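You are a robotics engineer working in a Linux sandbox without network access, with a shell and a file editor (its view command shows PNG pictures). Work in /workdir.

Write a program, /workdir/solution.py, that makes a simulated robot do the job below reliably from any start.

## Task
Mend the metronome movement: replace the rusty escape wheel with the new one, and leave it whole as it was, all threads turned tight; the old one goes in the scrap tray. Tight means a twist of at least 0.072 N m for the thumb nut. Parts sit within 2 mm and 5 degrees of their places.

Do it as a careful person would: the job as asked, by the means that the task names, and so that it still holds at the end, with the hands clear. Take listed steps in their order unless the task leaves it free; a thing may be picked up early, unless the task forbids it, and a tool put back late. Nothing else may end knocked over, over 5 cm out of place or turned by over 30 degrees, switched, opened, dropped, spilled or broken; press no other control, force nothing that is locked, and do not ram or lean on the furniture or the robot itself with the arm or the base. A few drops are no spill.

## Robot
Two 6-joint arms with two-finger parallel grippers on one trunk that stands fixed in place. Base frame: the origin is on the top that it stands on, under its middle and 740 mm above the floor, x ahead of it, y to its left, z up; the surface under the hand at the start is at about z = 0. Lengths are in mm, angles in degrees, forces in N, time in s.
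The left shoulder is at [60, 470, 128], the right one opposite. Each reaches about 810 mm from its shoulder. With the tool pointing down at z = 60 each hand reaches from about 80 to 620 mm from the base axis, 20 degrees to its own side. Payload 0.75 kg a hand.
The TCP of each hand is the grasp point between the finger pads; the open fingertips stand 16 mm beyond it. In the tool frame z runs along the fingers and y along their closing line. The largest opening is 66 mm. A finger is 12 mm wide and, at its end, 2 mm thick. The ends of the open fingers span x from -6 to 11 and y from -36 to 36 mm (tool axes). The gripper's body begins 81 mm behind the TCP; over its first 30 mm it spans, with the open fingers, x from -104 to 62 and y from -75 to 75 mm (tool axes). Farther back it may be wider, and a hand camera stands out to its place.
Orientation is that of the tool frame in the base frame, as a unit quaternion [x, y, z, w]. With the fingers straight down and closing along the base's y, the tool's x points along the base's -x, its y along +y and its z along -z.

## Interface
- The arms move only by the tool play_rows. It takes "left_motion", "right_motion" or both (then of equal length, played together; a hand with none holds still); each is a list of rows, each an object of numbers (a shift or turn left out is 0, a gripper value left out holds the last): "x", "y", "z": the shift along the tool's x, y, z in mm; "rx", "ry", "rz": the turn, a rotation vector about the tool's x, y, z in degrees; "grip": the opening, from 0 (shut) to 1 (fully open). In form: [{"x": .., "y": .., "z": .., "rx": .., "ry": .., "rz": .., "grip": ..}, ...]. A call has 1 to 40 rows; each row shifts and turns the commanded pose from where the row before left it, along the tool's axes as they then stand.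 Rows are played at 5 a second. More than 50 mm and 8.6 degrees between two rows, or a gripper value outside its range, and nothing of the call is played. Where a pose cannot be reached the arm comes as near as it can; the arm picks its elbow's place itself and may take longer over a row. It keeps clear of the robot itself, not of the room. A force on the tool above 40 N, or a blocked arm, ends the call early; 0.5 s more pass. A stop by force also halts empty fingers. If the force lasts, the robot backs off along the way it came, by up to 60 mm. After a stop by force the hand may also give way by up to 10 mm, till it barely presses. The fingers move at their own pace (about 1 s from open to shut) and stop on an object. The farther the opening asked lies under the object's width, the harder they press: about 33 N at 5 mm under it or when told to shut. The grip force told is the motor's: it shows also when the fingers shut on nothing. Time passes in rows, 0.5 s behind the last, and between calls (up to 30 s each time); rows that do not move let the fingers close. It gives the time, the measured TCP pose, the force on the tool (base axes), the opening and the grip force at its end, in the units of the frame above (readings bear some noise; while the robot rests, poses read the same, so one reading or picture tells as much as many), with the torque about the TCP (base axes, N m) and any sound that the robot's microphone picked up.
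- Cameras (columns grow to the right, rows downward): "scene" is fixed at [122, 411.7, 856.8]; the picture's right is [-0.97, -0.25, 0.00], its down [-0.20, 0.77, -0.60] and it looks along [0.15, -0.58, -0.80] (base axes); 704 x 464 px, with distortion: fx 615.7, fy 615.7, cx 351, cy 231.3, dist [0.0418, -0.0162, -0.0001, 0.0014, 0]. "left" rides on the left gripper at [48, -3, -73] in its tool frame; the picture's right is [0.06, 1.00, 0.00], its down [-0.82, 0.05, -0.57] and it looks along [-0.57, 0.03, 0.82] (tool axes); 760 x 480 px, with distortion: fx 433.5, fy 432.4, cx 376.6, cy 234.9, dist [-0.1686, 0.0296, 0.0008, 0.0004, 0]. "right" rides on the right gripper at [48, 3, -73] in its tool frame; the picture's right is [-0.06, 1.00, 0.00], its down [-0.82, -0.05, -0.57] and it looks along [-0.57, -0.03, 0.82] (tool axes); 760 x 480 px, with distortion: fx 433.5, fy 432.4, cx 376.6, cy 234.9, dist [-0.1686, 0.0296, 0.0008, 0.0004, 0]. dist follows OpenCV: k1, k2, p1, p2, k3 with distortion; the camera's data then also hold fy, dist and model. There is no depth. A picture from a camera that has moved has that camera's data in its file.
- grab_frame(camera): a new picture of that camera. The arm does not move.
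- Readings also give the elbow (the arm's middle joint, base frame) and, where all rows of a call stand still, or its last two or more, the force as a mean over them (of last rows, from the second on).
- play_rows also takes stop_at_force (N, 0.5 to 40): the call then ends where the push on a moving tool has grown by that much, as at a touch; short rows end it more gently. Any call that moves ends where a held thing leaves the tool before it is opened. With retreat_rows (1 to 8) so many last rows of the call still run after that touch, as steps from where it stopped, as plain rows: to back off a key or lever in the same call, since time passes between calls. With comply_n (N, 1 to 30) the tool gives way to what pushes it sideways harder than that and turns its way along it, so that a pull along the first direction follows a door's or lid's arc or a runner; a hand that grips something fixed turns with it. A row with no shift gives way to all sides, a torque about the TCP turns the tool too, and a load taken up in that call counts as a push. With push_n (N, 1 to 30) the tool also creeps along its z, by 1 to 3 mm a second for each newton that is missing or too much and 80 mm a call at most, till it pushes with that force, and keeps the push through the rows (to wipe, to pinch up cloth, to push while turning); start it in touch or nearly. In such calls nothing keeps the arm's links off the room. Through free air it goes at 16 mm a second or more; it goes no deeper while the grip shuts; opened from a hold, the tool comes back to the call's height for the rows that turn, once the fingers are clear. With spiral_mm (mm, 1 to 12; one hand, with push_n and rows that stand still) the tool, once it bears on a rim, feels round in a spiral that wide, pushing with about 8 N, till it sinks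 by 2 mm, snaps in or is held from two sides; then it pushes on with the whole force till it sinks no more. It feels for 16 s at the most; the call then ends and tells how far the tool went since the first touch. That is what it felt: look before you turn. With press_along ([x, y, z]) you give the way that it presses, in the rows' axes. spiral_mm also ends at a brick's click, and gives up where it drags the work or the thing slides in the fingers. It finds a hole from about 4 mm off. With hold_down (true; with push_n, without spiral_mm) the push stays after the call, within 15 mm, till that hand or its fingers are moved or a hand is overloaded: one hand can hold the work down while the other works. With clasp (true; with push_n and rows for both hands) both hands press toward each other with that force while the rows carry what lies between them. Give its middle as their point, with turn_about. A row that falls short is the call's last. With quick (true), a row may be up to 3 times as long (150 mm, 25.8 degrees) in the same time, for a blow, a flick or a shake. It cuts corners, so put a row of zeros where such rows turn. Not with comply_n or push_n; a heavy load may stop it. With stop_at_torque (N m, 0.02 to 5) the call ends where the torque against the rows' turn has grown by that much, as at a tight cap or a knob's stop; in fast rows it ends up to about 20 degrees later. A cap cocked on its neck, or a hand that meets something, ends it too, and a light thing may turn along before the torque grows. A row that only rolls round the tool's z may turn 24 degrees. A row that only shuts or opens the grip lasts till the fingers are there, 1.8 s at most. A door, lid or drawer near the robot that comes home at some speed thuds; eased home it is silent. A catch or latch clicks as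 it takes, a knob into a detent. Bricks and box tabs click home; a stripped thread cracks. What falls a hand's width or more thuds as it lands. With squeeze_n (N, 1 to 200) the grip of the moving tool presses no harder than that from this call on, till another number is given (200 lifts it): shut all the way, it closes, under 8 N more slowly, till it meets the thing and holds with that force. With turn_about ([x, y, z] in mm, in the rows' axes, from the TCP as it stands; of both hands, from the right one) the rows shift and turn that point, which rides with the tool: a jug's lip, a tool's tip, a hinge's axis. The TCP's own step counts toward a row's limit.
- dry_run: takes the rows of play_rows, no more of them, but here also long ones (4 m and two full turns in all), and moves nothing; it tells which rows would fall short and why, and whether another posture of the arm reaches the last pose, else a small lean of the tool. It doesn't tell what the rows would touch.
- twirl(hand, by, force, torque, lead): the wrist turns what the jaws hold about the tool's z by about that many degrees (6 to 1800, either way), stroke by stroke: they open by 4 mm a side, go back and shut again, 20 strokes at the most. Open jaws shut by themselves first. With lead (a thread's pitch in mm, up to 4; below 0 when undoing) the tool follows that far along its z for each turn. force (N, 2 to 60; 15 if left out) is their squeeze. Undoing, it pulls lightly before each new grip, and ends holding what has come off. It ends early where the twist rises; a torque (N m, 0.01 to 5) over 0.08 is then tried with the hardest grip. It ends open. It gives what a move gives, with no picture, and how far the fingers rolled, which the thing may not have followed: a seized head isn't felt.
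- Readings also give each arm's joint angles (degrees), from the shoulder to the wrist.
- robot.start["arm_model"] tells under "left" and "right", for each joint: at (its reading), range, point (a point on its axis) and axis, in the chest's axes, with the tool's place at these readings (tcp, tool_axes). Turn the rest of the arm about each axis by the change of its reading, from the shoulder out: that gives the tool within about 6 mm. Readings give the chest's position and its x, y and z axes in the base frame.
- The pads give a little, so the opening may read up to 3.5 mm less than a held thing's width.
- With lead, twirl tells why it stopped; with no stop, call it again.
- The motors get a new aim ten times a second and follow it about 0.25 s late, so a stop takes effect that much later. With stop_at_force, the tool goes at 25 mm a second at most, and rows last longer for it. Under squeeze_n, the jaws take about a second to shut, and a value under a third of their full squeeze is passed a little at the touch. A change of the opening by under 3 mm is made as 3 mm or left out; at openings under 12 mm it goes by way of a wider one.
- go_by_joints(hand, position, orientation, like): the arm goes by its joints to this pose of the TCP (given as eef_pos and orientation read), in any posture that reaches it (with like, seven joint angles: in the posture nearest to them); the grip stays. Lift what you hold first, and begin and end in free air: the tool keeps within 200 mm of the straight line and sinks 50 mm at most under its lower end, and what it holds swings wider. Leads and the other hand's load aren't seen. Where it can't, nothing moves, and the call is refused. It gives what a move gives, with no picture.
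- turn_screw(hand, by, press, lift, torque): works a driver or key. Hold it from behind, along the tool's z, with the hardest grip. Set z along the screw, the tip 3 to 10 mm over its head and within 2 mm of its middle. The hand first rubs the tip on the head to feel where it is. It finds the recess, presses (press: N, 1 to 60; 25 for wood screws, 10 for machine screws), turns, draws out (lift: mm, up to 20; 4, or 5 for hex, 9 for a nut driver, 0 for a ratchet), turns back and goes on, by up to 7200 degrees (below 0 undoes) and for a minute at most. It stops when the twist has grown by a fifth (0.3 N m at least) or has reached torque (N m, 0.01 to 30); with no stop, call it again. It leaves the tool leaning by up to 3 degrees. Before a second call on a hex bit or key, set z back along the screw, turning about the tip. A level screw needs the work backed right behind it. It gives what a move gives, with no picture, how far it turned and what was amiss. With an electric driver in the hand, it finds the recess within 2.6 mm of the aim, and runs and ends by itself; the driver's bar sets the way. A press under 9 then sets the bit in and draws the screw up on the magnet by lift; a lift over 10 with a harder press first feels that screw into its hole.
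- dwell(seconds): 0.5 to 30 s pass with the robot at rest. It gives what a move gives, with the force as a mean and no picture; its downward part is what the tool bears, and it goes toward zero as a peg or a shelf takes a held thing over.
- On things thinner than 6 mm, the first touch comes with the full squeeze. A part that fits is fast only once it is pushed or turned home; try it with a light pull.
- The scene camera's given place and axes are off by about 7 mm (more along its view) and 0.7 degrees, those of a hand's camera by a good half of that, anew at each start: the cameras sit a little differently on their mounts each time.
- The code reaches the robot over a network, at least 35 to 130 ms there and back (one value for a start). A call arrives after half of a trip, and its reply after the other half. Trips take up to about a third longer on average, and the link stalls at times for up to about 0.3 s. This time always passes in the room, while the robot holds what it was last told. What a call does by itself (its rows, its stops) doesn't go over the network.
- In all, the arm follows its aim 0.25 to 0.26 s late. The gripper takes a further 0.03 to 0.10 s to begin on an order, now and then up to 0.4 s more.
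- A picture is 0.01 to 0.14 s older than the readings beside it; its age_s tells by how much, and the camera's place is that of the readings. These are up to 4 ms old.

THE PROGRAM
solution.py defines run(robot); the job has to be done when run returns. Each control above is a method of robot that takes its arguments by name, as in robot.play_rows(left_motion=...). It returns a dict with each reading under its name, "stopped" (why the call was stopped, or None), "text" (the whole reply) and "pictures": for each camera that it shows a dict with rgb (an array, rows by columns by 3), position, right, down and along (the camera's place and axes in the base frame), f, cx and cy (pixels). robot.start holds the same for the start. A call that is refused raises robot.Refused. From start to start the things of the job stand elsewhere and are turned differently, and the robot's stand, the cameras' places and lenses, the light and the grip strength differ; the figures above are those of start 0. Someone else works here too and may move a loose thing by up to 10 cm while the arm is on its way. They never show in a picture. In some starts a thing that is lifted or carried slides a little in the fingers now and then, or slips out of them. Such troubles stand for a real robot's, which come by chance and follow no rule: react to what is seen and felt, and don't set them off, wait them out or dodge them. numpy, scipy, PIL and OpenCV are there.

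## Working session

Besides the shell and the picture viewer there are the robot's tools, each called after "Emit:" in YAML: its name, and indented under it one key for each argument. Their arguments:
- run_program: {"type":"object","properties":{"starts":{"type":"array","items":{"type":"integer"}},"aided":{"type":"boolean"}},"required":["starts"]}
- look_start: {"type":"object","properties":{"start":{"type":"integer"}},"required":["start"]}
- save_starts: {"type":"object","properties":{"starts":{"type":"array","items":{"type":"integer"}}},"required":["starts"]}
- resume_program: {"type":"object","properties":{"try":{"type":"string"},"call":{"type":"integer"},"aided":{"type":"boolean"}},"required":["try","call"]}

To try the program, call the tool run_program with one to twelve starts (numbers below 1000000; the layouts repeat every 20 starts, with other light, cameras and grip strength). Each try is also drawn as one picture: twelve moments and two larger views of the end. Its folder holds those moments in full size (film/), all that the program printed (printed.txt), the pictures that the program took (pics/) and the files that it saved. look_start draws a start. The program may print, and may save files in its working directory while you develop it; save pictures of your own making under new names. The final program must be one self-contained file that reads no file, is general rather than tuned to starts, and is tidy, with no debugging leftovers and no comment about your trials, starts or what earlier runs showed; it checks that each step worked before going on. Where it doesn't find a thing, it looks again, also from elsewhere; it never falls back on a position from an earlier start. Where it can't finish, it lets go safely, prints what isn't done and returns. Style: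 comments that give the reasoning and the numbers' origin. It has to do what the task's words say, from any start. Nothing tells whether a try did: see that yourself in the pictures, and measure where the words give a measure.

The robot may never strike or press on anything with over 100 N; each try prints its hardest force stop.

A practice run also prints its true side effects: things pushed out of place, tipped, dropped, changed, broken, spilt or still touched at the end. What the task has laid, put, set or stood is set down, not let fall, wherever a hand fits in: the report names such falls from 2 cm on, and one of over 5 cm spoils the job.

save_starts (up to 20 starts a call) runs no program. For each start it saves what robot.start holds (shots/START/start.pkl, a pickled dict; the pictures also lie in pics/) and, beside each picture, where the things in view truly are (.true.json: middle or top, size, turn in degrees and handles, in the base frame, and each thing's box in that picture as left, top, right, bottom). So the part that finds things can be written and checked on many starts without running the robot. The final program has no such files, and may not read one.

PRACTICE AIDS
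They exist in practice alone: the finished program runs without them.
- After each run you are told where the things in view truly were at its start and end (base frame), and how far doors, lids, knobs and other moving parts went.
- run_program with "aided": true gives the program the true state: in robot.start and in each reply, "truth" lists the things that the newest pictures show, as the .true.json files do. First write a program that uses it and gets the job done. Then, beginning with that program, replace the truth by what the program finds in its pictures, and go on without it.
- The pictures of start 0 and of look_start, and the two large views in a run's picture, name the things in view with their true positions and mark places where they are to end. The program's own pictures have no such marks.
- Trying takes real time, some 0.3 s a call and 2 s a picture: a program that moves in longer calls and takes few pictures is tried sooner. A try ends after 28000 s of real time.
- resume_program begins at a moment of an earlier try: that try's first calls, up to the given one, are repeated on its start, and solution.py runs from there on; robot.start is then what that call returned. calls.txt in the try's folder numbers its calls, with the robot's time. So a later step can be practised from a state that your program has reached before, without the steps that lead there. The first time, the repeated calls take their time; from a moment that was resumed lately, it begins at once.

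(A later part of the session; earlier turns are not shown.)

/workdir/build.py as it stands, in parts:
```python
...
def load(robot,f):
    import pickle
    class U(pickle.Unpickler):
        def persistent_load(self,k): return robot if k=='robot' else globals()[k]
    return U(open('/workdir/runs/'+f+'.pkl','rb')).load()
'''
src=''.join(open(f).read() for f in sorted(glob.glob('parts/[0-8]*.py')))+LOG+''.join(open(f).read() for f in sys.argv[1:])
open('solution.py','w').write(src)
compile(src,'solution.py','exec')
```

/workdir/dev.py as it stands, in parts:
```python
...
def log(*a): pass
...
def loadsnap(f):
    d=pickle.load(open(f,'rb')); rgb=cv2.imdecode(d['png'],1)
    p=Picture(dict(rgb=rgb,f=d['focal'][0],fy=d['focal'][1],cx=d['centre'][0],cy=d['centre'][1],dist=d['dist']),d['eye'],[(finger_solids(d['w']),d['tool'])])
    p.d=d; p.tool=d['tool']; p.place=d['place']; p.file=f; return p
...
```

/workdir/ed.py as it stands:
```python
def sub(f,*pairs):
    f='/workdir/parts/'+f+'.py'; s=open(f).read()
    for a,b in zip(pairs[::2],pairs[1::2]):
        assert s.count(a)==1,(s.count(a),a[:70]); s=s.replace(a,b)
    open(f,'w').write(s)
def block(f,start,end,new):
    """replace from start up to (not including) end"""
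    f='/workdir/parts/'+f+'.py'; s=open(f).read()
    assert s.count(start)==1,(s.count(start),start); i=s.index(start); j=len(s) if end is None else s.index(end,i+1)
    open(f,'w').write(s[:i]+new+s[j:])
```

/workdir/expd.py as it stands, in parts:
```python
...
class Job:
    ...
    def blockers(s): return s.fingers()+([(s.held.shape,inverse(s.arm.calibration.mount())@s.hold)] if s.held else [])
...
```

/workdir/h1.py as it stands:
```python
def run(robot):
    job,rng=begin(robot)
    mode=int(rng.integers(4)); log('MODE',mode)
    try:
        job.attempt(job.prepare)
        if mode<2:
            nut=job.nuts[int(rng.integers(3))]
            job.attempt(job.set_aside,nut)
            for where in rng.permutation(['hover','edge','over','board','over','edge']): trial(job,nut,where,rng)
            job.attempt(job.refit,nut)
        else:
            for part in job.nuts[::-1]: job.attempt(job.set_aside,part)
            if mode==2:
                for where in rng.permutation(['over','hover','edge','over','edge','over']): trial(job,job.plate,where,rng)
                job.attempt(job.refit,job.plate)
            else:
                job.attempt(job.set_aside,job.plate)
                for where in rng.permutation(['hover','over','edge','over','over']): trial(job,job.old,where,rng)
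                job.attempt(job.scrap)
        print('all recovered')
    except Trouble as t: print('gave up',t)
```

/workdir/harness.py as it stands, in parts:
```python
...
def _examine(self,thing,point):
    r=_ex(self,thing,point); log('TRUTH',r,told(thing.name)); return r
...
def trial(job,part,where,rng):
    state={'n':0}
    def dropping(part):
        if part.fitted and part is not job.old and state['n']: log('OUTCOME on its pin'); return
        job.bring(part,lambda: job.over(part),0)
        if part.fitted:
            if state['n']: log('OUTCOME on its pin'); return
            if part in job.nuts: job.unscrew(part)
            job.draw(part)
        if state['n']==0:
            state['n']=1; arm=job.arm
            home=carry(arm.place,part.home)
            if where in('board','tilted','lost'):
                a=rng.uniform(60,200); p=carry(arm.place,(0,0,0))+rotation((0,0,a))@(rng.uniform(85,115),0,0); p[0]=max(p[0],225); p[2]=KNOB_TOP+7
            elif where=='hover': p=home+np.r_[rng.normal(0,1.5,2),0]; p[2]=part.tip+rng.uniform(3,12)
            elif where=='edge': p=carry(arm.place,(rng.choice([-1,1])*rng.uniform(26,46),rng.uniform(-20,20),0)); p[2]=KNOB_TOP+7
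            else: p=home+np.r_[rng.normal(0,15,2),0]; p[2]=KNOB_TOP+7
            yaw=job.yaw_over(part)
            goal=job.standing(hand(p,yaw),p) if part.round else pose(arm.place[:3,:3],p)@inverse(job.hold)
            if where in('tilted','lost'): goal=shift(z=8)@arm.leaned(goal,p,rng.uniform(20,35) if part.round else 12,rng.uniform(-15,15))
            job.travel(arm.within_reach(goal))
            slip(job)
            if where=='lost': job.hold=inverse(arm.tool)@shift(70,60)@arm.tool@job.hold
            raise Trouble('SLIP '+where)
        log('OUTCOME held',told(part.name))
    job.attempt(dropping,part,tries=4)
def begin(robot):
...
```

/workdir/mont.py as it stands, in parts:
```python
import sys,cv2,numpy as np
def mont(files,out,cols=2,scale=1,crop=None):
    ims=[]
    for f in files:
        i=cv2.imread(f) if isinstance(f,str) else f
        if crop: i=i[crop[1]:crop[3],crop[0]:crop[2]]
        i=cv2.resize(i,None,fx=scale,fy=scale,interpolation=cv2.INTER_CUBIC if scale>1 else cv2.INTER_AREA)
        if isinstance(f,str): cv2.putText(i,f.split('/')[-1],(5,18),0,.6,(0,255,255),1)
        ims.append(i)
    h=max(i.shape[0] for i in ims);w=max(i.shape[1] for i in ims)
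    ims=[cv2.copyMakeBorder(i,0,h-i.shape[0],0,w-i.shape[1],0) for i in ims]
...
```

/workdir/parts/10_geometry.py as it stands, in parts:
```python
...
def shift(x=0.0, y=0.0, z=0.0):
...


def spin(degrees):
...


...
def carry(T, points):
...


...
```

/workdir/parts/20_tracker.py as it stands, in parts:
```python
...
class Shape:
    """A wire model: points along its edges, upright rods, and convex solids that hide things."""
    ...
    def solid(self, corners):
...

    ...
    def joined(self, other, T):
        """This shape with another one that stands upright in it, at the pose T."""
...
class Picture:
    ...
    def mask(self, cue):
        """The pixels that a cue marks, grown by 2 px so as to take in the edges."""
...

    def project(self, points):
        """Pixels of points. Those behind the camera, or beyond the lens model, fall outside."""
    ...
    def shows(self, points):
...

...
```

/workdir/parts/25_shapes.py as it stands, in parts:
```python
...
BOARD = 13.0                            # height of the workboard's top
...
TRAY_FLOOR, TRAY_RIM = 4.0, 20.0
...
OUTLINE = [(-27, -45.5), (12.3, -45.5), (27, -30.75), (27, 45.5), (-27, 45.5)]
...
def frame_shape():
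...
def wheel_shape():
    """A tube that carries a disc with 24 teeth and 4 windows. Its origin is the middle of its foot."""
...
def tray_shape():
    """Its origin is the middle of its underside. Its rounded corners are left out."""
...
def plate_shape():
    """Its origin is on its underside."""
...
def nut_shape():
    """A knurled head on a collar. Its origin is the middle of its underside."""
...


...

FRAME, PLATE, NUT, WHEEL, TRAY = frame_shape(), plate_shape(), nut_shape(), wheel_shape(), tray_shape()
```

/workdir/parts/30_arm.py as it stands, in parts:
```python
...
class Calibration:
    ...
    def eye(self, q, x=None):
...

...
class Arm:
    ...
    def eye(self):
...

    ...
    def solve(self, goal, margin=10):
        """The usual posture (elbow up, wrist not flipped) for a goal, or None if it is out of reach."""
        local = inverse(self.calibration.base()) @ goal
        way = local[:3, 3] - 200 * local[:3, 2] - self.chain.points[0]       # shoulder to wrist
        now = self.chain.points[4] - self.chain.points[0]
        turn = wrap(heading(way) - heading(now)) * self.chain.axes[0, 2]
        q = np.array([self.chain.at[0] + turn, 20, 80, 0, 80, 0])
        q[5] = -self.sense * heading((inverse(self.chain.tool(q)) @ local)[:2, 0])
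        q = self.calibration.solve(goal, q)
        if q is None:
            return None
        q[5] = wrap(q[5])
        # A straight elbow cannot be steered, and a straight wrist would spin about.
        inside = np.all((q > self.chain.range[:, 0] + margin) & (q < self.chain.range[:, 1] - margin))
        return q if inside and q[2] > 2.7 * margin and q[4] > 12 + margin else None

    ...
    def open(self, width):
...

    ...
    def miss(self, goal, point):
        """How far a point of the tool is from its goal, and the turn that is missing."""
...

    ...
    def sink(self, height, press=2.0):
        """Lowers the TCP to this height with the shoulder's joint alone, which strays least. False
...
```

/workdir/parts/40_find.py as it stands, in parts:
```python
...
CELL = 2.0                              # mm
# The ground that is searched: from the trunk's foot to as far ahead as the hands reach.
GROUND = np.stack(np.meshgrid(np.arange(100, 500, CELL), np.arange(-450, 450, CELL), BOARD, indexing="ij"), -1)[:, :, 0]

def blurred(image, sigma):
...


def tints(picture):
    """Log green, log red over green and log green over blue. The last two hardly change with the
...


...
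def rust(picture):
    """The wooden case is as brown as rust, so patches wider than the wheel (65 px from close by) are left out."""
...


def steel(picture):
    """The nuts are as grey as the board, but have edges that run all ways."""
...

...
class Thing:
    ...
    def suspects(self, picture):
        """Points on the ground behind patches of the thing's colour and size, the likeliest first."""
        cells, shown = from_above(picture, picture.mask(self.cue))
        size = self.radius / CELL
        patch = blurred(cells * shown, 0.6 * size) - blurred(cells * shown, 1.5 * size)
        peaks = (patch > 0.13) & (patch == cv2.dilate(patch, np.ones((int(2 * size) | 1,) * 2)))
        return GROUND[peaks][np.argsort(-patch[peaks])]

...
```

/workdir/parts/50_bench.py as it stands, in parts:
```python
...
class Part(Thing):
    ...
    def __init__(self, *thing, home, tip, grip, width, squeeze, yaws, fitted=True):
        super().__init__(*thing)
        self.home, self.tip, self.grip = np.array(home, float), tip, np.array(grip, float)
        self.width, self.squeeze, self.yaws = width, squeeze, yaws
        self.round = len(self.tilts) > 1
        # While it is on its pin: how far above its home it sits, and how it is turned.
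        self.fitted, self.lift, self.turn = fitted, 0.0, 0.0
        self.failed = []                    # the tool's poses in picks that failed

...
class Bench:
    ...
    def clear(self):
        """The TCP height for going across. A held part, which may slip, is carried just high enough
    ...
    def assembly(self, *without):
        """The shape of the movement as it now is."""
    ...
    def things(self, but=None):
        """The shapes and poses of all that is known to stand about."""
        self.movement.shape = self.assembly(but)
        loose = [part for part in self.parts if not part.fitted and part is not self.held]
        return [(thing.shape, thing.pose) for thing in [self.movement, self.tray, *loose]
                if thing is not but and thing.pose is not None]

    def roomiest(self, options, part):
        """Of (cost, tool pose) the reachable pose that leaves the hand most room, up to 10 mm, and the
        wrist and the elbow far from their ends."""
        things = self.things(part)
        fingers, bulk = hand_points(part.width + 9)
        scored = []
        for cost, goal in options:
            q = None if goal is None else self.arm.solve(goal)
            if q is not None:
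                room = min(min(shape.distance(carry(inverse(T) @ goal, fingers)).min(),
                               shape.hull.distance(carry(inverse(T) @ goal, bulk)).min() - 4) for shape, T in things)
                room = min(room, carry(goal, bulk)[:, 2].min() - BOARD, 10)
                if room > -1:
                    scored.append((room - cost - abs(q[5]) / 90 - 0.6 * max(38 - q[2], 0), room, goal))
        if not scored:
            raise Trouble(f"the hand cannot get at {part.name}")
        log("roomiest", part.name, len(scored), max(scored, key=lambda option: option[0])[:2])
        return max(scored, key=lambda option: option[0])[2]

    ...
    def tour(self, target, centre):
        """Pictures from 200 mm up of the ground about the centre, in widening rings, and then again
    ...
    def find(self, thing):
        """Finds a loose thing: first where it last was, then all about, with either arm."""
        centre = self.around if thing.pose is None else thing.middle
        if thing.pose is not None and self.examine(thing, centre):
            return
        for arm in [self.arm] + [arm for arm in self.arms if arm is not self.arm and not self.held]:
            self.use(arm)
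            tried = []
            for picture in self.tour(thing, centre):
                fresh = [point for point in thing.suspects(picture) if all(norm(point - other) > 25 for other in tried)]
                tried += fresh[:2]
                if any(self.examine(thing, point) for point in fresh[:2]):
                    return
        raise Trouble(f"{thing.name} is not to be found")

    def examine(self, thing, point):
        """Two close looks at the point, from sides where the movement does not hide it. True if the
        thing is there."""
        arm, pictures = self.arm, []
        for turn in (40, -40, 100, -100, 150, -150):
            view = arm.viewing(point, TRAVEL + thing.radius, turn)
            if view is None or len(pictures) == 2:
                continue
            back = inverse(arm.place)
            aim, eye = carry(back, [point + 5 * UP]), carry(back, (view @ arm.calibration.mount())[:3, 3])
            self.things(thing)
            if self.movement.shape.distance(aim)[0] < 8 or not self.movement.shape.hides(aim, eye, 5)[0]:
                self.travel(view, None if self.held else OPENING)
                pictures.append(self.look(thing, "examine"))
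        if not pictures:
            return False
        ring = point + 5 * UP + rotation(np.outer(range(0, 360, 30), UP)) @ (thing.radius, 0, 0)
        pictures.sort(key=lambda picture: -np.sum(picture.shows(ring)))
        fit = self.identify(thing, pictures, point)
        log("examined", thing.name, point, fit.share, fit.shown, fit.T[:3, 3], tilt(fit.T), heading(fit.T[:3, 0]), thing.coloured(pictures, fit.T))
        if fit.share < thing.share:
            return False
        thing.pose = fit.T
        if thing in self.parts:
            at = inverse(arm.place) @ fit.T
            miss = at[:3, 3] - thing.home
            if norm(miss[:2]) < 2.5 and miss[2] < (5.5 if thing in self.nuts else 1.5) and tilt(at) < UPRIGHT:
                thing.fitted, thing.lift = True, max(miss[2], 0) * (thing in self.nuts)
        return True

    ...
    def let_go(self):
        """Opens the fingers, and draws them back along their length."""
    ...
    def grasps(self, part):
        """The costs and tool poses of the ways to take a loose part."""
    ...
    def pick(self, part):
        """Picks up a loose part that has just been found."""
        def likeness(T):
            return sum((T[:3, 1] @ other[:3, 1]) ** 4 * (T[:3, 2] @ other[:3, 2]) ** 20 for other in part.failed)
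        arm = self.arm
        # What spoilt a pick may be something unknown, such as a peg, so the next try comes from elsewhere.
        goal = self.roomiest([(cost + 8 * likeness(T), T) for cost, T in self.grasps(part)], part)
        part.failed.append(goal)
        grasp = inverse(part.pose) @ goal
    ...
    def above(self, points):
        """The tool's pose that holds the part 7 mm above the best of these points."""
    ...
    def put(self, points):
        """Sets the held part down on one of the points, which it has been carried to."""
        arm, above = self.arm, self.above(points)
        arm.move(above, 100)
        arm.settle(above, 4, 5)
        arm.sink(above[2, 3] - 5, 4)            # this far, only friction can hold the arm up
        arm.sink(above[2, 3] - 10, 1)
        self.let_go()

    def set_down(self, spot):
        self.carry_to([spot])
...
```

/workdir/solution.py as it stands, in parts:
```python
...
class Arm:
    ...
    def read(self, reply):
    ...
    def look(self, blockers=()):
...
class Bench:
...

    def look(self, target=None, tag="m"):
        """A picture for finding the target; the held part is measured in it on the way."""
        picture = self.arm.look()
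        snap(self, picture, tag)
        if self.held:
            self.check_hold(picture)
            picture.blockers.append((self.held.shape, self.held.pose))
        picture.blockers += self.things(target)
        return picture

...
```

View /workdir/runs/035_start7/film/11_1156s.png

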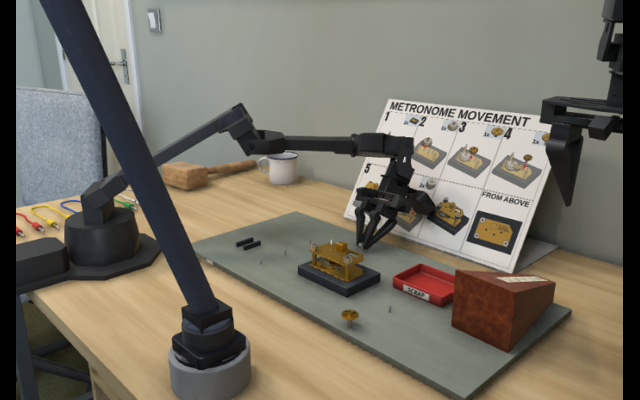

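```bash
cd /workdir && cp -r parts old/parts_035 && python - <<'E'
from ed import *
block('40_find','def rust(picture):','def steel(picture):','''def rust(picture):
    """The wooden case is as brown as rust, so patches longer than the wheel (80 px from close by) are left out."""
    light, redness, yellowness = tints(picture)
    brown = (np.abs(redness - 0.48) < 0.24) & (np.abs(yellowness - 0.38) < 0.2) & (light < np.median(light))
    _, patches, sizes, _ = cv2.connectedComponentsWithStats(np.uint8(blurred(brown, 3) > 0.3))
    return brown & (sizes[:, 2:4].max(axis=1) < 110)[patches]


''')
E
cat > v.py <<'E'
from dev import *
import random
def old(picture):
    light, redness, yellowness = tints(picture)
    brown = (np.abs(redness - 0.48) < 0.24) & (np.abs(yellowness - 0.38) < 0.2) & (light < np.median(light))
    wide = cv2.erode(cv2.dilate(np.uint8(brown), np.ones((3, 3))), np.ones((61, 61)), borderValue=0)
    return brown & (cv2.dilate(wide, np.ones((101, 101))) == 0)
fs=sorted(glob.glob('runs/03[345]*/s*_examine.pkl')+glob.glob('runs/03[345]*/s*_tour.pkl'))
random.seed(1); random.shuffle(fs); print(len(fs))
R=[]
for f in fs[:700]:
    p=loadsnap(f); a,b=old(p),rust(p)
    R.append((a.sum(),b.sum(),(a&~b).sum(),f))
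pickle.dump(R,open('/tmp/r.pkl','wb'))
print(np.mean([r[0] for r in R]),np.mean([r[1] for r in R]))
ims=[]
sel=sorted(R,key=lambda r:-r[1])[:6]+[r for r in R if 400<r[2]<2500][:6]
for r in sel:
    p=loadsnap(r[3]); im=p.rgb[...,::-1].copy(); im[old(p)]=(0,255,255); im[rust(p)]=(255,0,255); ims.append(im)
mont(ims,'v.png',3,0.6)
E
python v.py
```

```text
1589
4186.518571428572 1016.6357142857142
```

View /workdir/v.png

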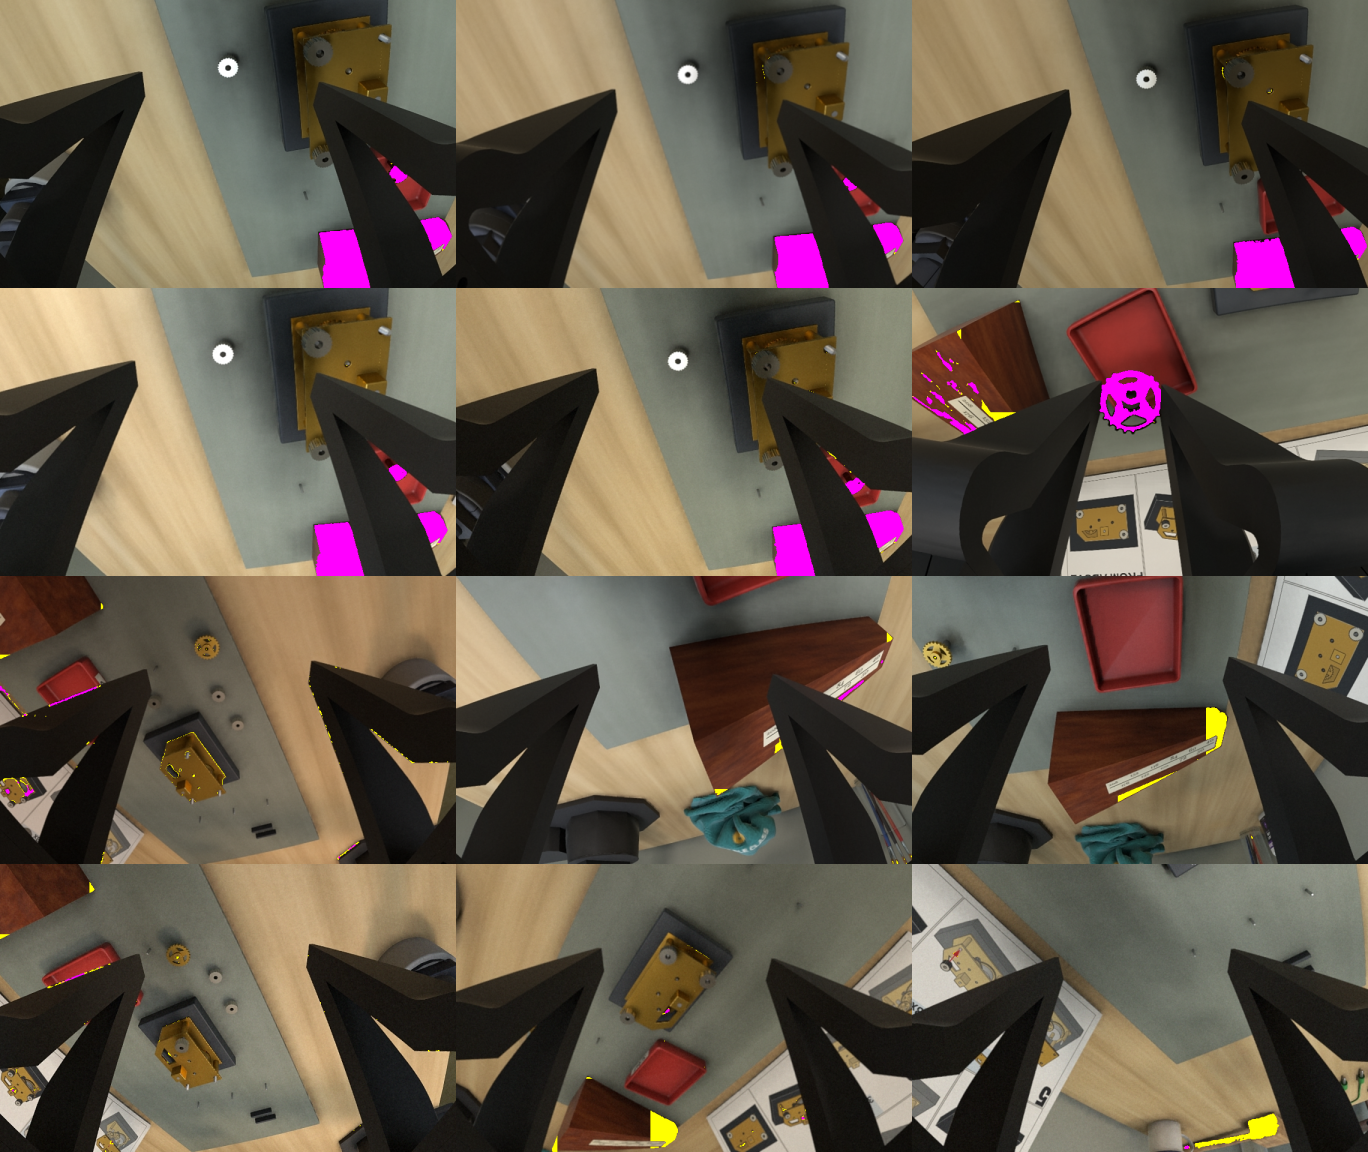

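```bash
cd /workdir && cat > v2.py <<'E'
from dev import *
import re
def old(picture):
    light, redness, yellowness = tints(picture)
    brown = (np.abs(redness - 0.48) < 0.24) & (np.abs(yellowness - 0.38) < 0.2) & (light < np.median(light))
    wide = cv2.erode(cv2.dilate(np.uint8(brown), np.ones((3, 3))), np.ones((61, 61)), borderValue=0)
    return brown & (cv2.dilate(wide, np.ones((101, 101))) == 0)
for run in sorted(glob.glob('runs/03[34]_*'))+['runs/035_start2','runs/035_start9','runs/035_start13']:
    n=None; out=[]
    for l in open(run+'/log.txt'):
        m=re.match(r'snap (\d+) examine',l)
        if m: n=int(m[1])
        if l.startswith('examined the scrap tray'):
            v=re.findall(r'\[(.*?)\]',l); pos=np.array(v[1].split(),float); yaw=float(l.split(']')[2].split()[1])
            if float(l.split(']')[1].split()[0])<0.55: continue
            p=loadsnap(glob.glob(f'{run}/s{n:03d}_*')[0]); T=shift(*pos)@spin(yaw)
            cells = carry(T, np.mgrid[-46:47, -36:37, TRAY_RIM:TRAY_RIM + 1].reshape(3, -1).T)
            u, v = p.project(cells[p.shows(cells)]).round().astype(int).T
            out.append('%d/%d'%(p.mask(old)[v,u].sum(),p.mask(rust)[v,u].sum()))
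    print(run[5:],*out)
E
python v2.py
python - <<'E'
from ed import *
sub('25_shapes','FRAME, PLATE, NUT, WHEEL, TRAY = frame_shape(), plate_shape(), nut_shape(), wheel_shape(), tray_shape()',
'''FRAME, PLATE, NUT, WHEEL, TRAY = frame_shape(), plate_shape(), nut_shape(), wheel_shape(), tray_shape()
CAGE = Shape().solid([(*c, z) for c in OUTLINE for z in (29, 52)])      # the back plate and the room above it''')
sub('40_find','''        return GROUND[peaks][np.argsort(-patch[peaks])]''','''        peaks[[0, -1]] = False
        return GROUND[peaks][np.argsort(-patch[peaks])]''',
'''# The ground that is searched: from the trunk's foot to as far ahead as the hands reach.
GROUND = np.stack(np.meshgrid(np.arange(100, 500, CELL), np.arange(-450, 450, CELL), BOARD, indexing="ij"), -1)[:, :, 0]''',
'''NEAR, FAR = 100.0, 500.0                # ground is searched from the trunk's foot to as far as the hands reach
GROUND = np.stack(np.meshgrid(np.arange(NEAR, FAR, CELL), np.arange(-450, 450, CELL), BOARD, indexing="ij"), -1)[:, :, 0]''')
sub('30_arm','''        # A straight elbow cannot be steered, and a straight wrist would spin about.''','''        # A straight elbow cannot be steered, a folded one brings the hand to the robot's body, and a
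        # straight wrist would spin about.''','inside and q[2] > 2.7 * margin and','inside and 2.7 * margin < q[2] < 145 - margin and')
sub('50_bench','''        self.movement.shape = self.assembly(but)
''','''        self.movement.shape = self.assembly(but)
        if but is self.plate:               # the back plate has the same outline, so it is blanked out
            self.movement.shape = self.movement.shape.joined(CAGE, np.eye(4))
''',
'''        """Of (cost, tool pose) the reachable pose that leaves the hand most room, up to 10 mm, and the
        wrist and the elbow far from their ends."""
''','''        """Of (cost, tool pose) the reachable pose that leaves the hand most room, up to 10 mm, and the
        wrist and the elbow far from their ends. What spoilt an earlier try may be something unknown,
        such as a peg, so poses like that one are shunned."""
''',
'''                room = min(room, carry(goal, bulk)[:, 2].min() - BOARD, 10)
''','''                # Beyond the searched ground stands the leaflet, which leans back by 20 degrees.
                x, _, z = carry(goal, bulk).T
                room = min(room, z.min() - BOARD, np.min(FAR + 0.36 * z - x), 10)
                cost += 8 * sum((goal[:3, 1] @ T[:3, 1]) ** 4 * (goal[:3, 2] @ T[:3, 2]) ** 20 for T in part.failed)
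''',
'''        def likeness(T):
            return sum((T[:3, 1] @ other[:3, 1]) ** 4 * (T[:3, 2] @ other[:3, 2]) ** 20 for other in part.failed)
        arm = self.arm
        # What spoilt a pick may be something unknown, such as a peg, so the next try comes from elsewhere.
        goal = self.roomiest([(cost + 8 * likeness(T), T) for cost, T in self.grasps(part)], part)
''','''        arm, goal = self.arm, self.roomiest(self.grasps(part), part)
''',
'''        arm, above = self.arm, self.above(points)
''','''        arm, part, above = self.arm, self.held, self.above(points)
        part.failed.append(above)
''',
'''        arm.sink(above[2, 3] - 10, 1)
        self.let_go()
''','''        arm.sink(above[2, 3] - 10, 1)
        part.failed.clear()
        self.let_go()
''',"# the tool's poses in picks that failed","# the tool's poses in picks and puts that failed",
'''            for picture in self.tour(thing, centre):
                fresh''','''            for picture in self.tour(thing, centre):
                if thing is self.old:       # it may lie on a known thing, and none has its colour
                    del picture.blockers[1:]
                fresh''',
'''miss[2] < (5.5 if thing in self.nuts else 1.5) and''','''-3 < miss[2] < (5.5 if thing in self.nuts else 1.5) and''')
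E
python - <<'E'
import json,glob
out=[]
for s in range(20):
    f=glob.glob(f'/workdir/shots/{s}/pics/*scene*.true.json')[0]
    d=json.load(open(f)); d=d if isinstance(d,list) else d.get('things',d)
    for t in d:
        if 'leaflet' in t['name']: out.append((s,t['centre'][0]-t['size'][1]/2,t['yaw']))
print(out)
E
```

```text
033_start22 0/0 0/0 589/589 584/584
033_start25 0/0 0/0 538/538 546/546
033_start33 0/0 0/0 583/583 590/590
033_start35 0/0 0/0 2119/0 557/557 556/556
033_start39 0/0 0/0 579/579 584/584
033_start41 0/0 0/0 558/558 560/560
034_start23 0/0 0/0 584/584 606/606
034_start27 0/0 0/0 585/585 590/590
034_start28 0/0 0/0 588/587 611/611
034_start32 0/0 0/0 552/552 554/554
034_start34 5/0 0/0 583/583 581/581
034_start36 0/0 0/0 548/548 533/533
034_start38 12/0 0/0 570/570 557/557
034_start40 0/0 0/0 584/584 575/575
034_start46 0/0 0/0 586/586 580/580
034_start49 0/0 0/0 582/582 579/579
034_start51 0/0 0/0 574/574 599/599
034_start57 0/0 0/0 584/572 581/578
035_start2 0/0 1251/0 341/339
035_start9 0/0 1318/0 332/331
035_start13 0/0 1319/0 504/504
[(0, 516.5, -89.0), (1, 515.5, -93.0), (2, 519.5, -89.0), (3, 514.5, -91.0), (4, 514.5, -93.0), (5, 511.5, -92.0), (6, 510.5, -93.0), (7, 508.5, -90.0), (8, 525.5, -90.0), (9, 515.5, -89.0), (10, 507.5, -92.0), (11, 502.5, -90.0), (12, 500.5, -90.0), (13, 515.5, -88.0), (14, 509.5, -89.0), (15, 512.5, -92.0), (16, 514.5, -90.0), (17, 515.5, -88.0), (18, 510.5, -90.0), (19, 521.5, -90.0)]
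```

```bash
cd /workdir && cat > final.py <<'E'
# builds the tidy program (no logging) -> given file, default solution.py; reports unused names and long lines
import ast,glob,re,sys
src=''.join(open(f).read() for f in sorted(glob.glob('parts/[0-8]*.py')))
src=''.join(l for l in src.splitlines(True) if not re.match(r'\s*(log|snap|checkpoint)\(',l))
src=src.replace('def look(self, target=None, tag="m"):','def look(self, target=None):')
src=re.sub(r'self\.look\(None, "\w+"\)','self.look()',src)
src=re.sub(r'self\.look\((\w+), "\w+"\)',r'self.look(\1)',src)
open(sys.argv[1] if len(sys.argv)>1 else 'solution.py','w').write(src)
tree=ast.parse(src)
loads={n.id for n in ast.walk(tree) if isinstance(n,ast.Name) and isinstance(n.ctx,ast.Load)}
attrs={n.attr for n in ast.walk(tree) if isinstance(n,ast.Attribute) and isinstance(n.ctx,ast.Load)}
import builtins
defined={n.id for n in ast.walk(tree) if isinstance(n,ast.Name) and isinstance(n.ctx,ast.Store)}|{n.name for n in ast.walk(tree) if isinstance(n,(ast.FunctionDef,ast.ClassDef))}|{n.arg for n in ast.walk(tree) if isinstance(n,ast.arg)}|{(a.asname or a.name) for n in ast.walk(tree) if isinstance(n,(ast.Import,ast.ImportFrom)) for a in n.names}|{n.name for n in ast.walk(tree) if isinstance(n,ast.ExceptHandler)}
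print('undefined',loads-defined-set(dir(builtins)))
print('unused',{d for d in defined if d not in loads and d not in attrs})
print('unused attrs',{n.attr for n in ast.walk(tree) if isinstance(n,ast.Attribute) and isinstance(n.ctx,ast.Store)}-attrs)
for f in ast.walk(tree):
    if isinstance(f,ast.FunctionDef):
        st={n.id for n in ast.walk(f) if isinstance(n,ast.Name) and isinstance(n.ctx,ast.Store)}|{a.arg for a in f.args.args}
        ld={n.id for n in ast.walk(f) if isinstance(n,ast.Name) and isinstance(n.ctx,ast.Load)}
        if st-ld-{'_','self'}: print('local',f.name,st-ld-{'_','self'})
print('lines',src.count('\n'),'long',[(i+1,len(l)) for i,l in enumerate(src.split('\n')) if len(l)>120])
E
python final.py /tmp/f.py; sed -i 's/job.attempt(dropping,part,tries=4)/job.attempt(dropping,part,tries=7)/' harness.py; python build.py harness.py h1.py
```

```text
undefined set()
unused {'_', 'run'}
unused attrs {'matched'}
lines 1876 long [(942, 121), (979, 123), (1127, 122), (1475, 121)]
```

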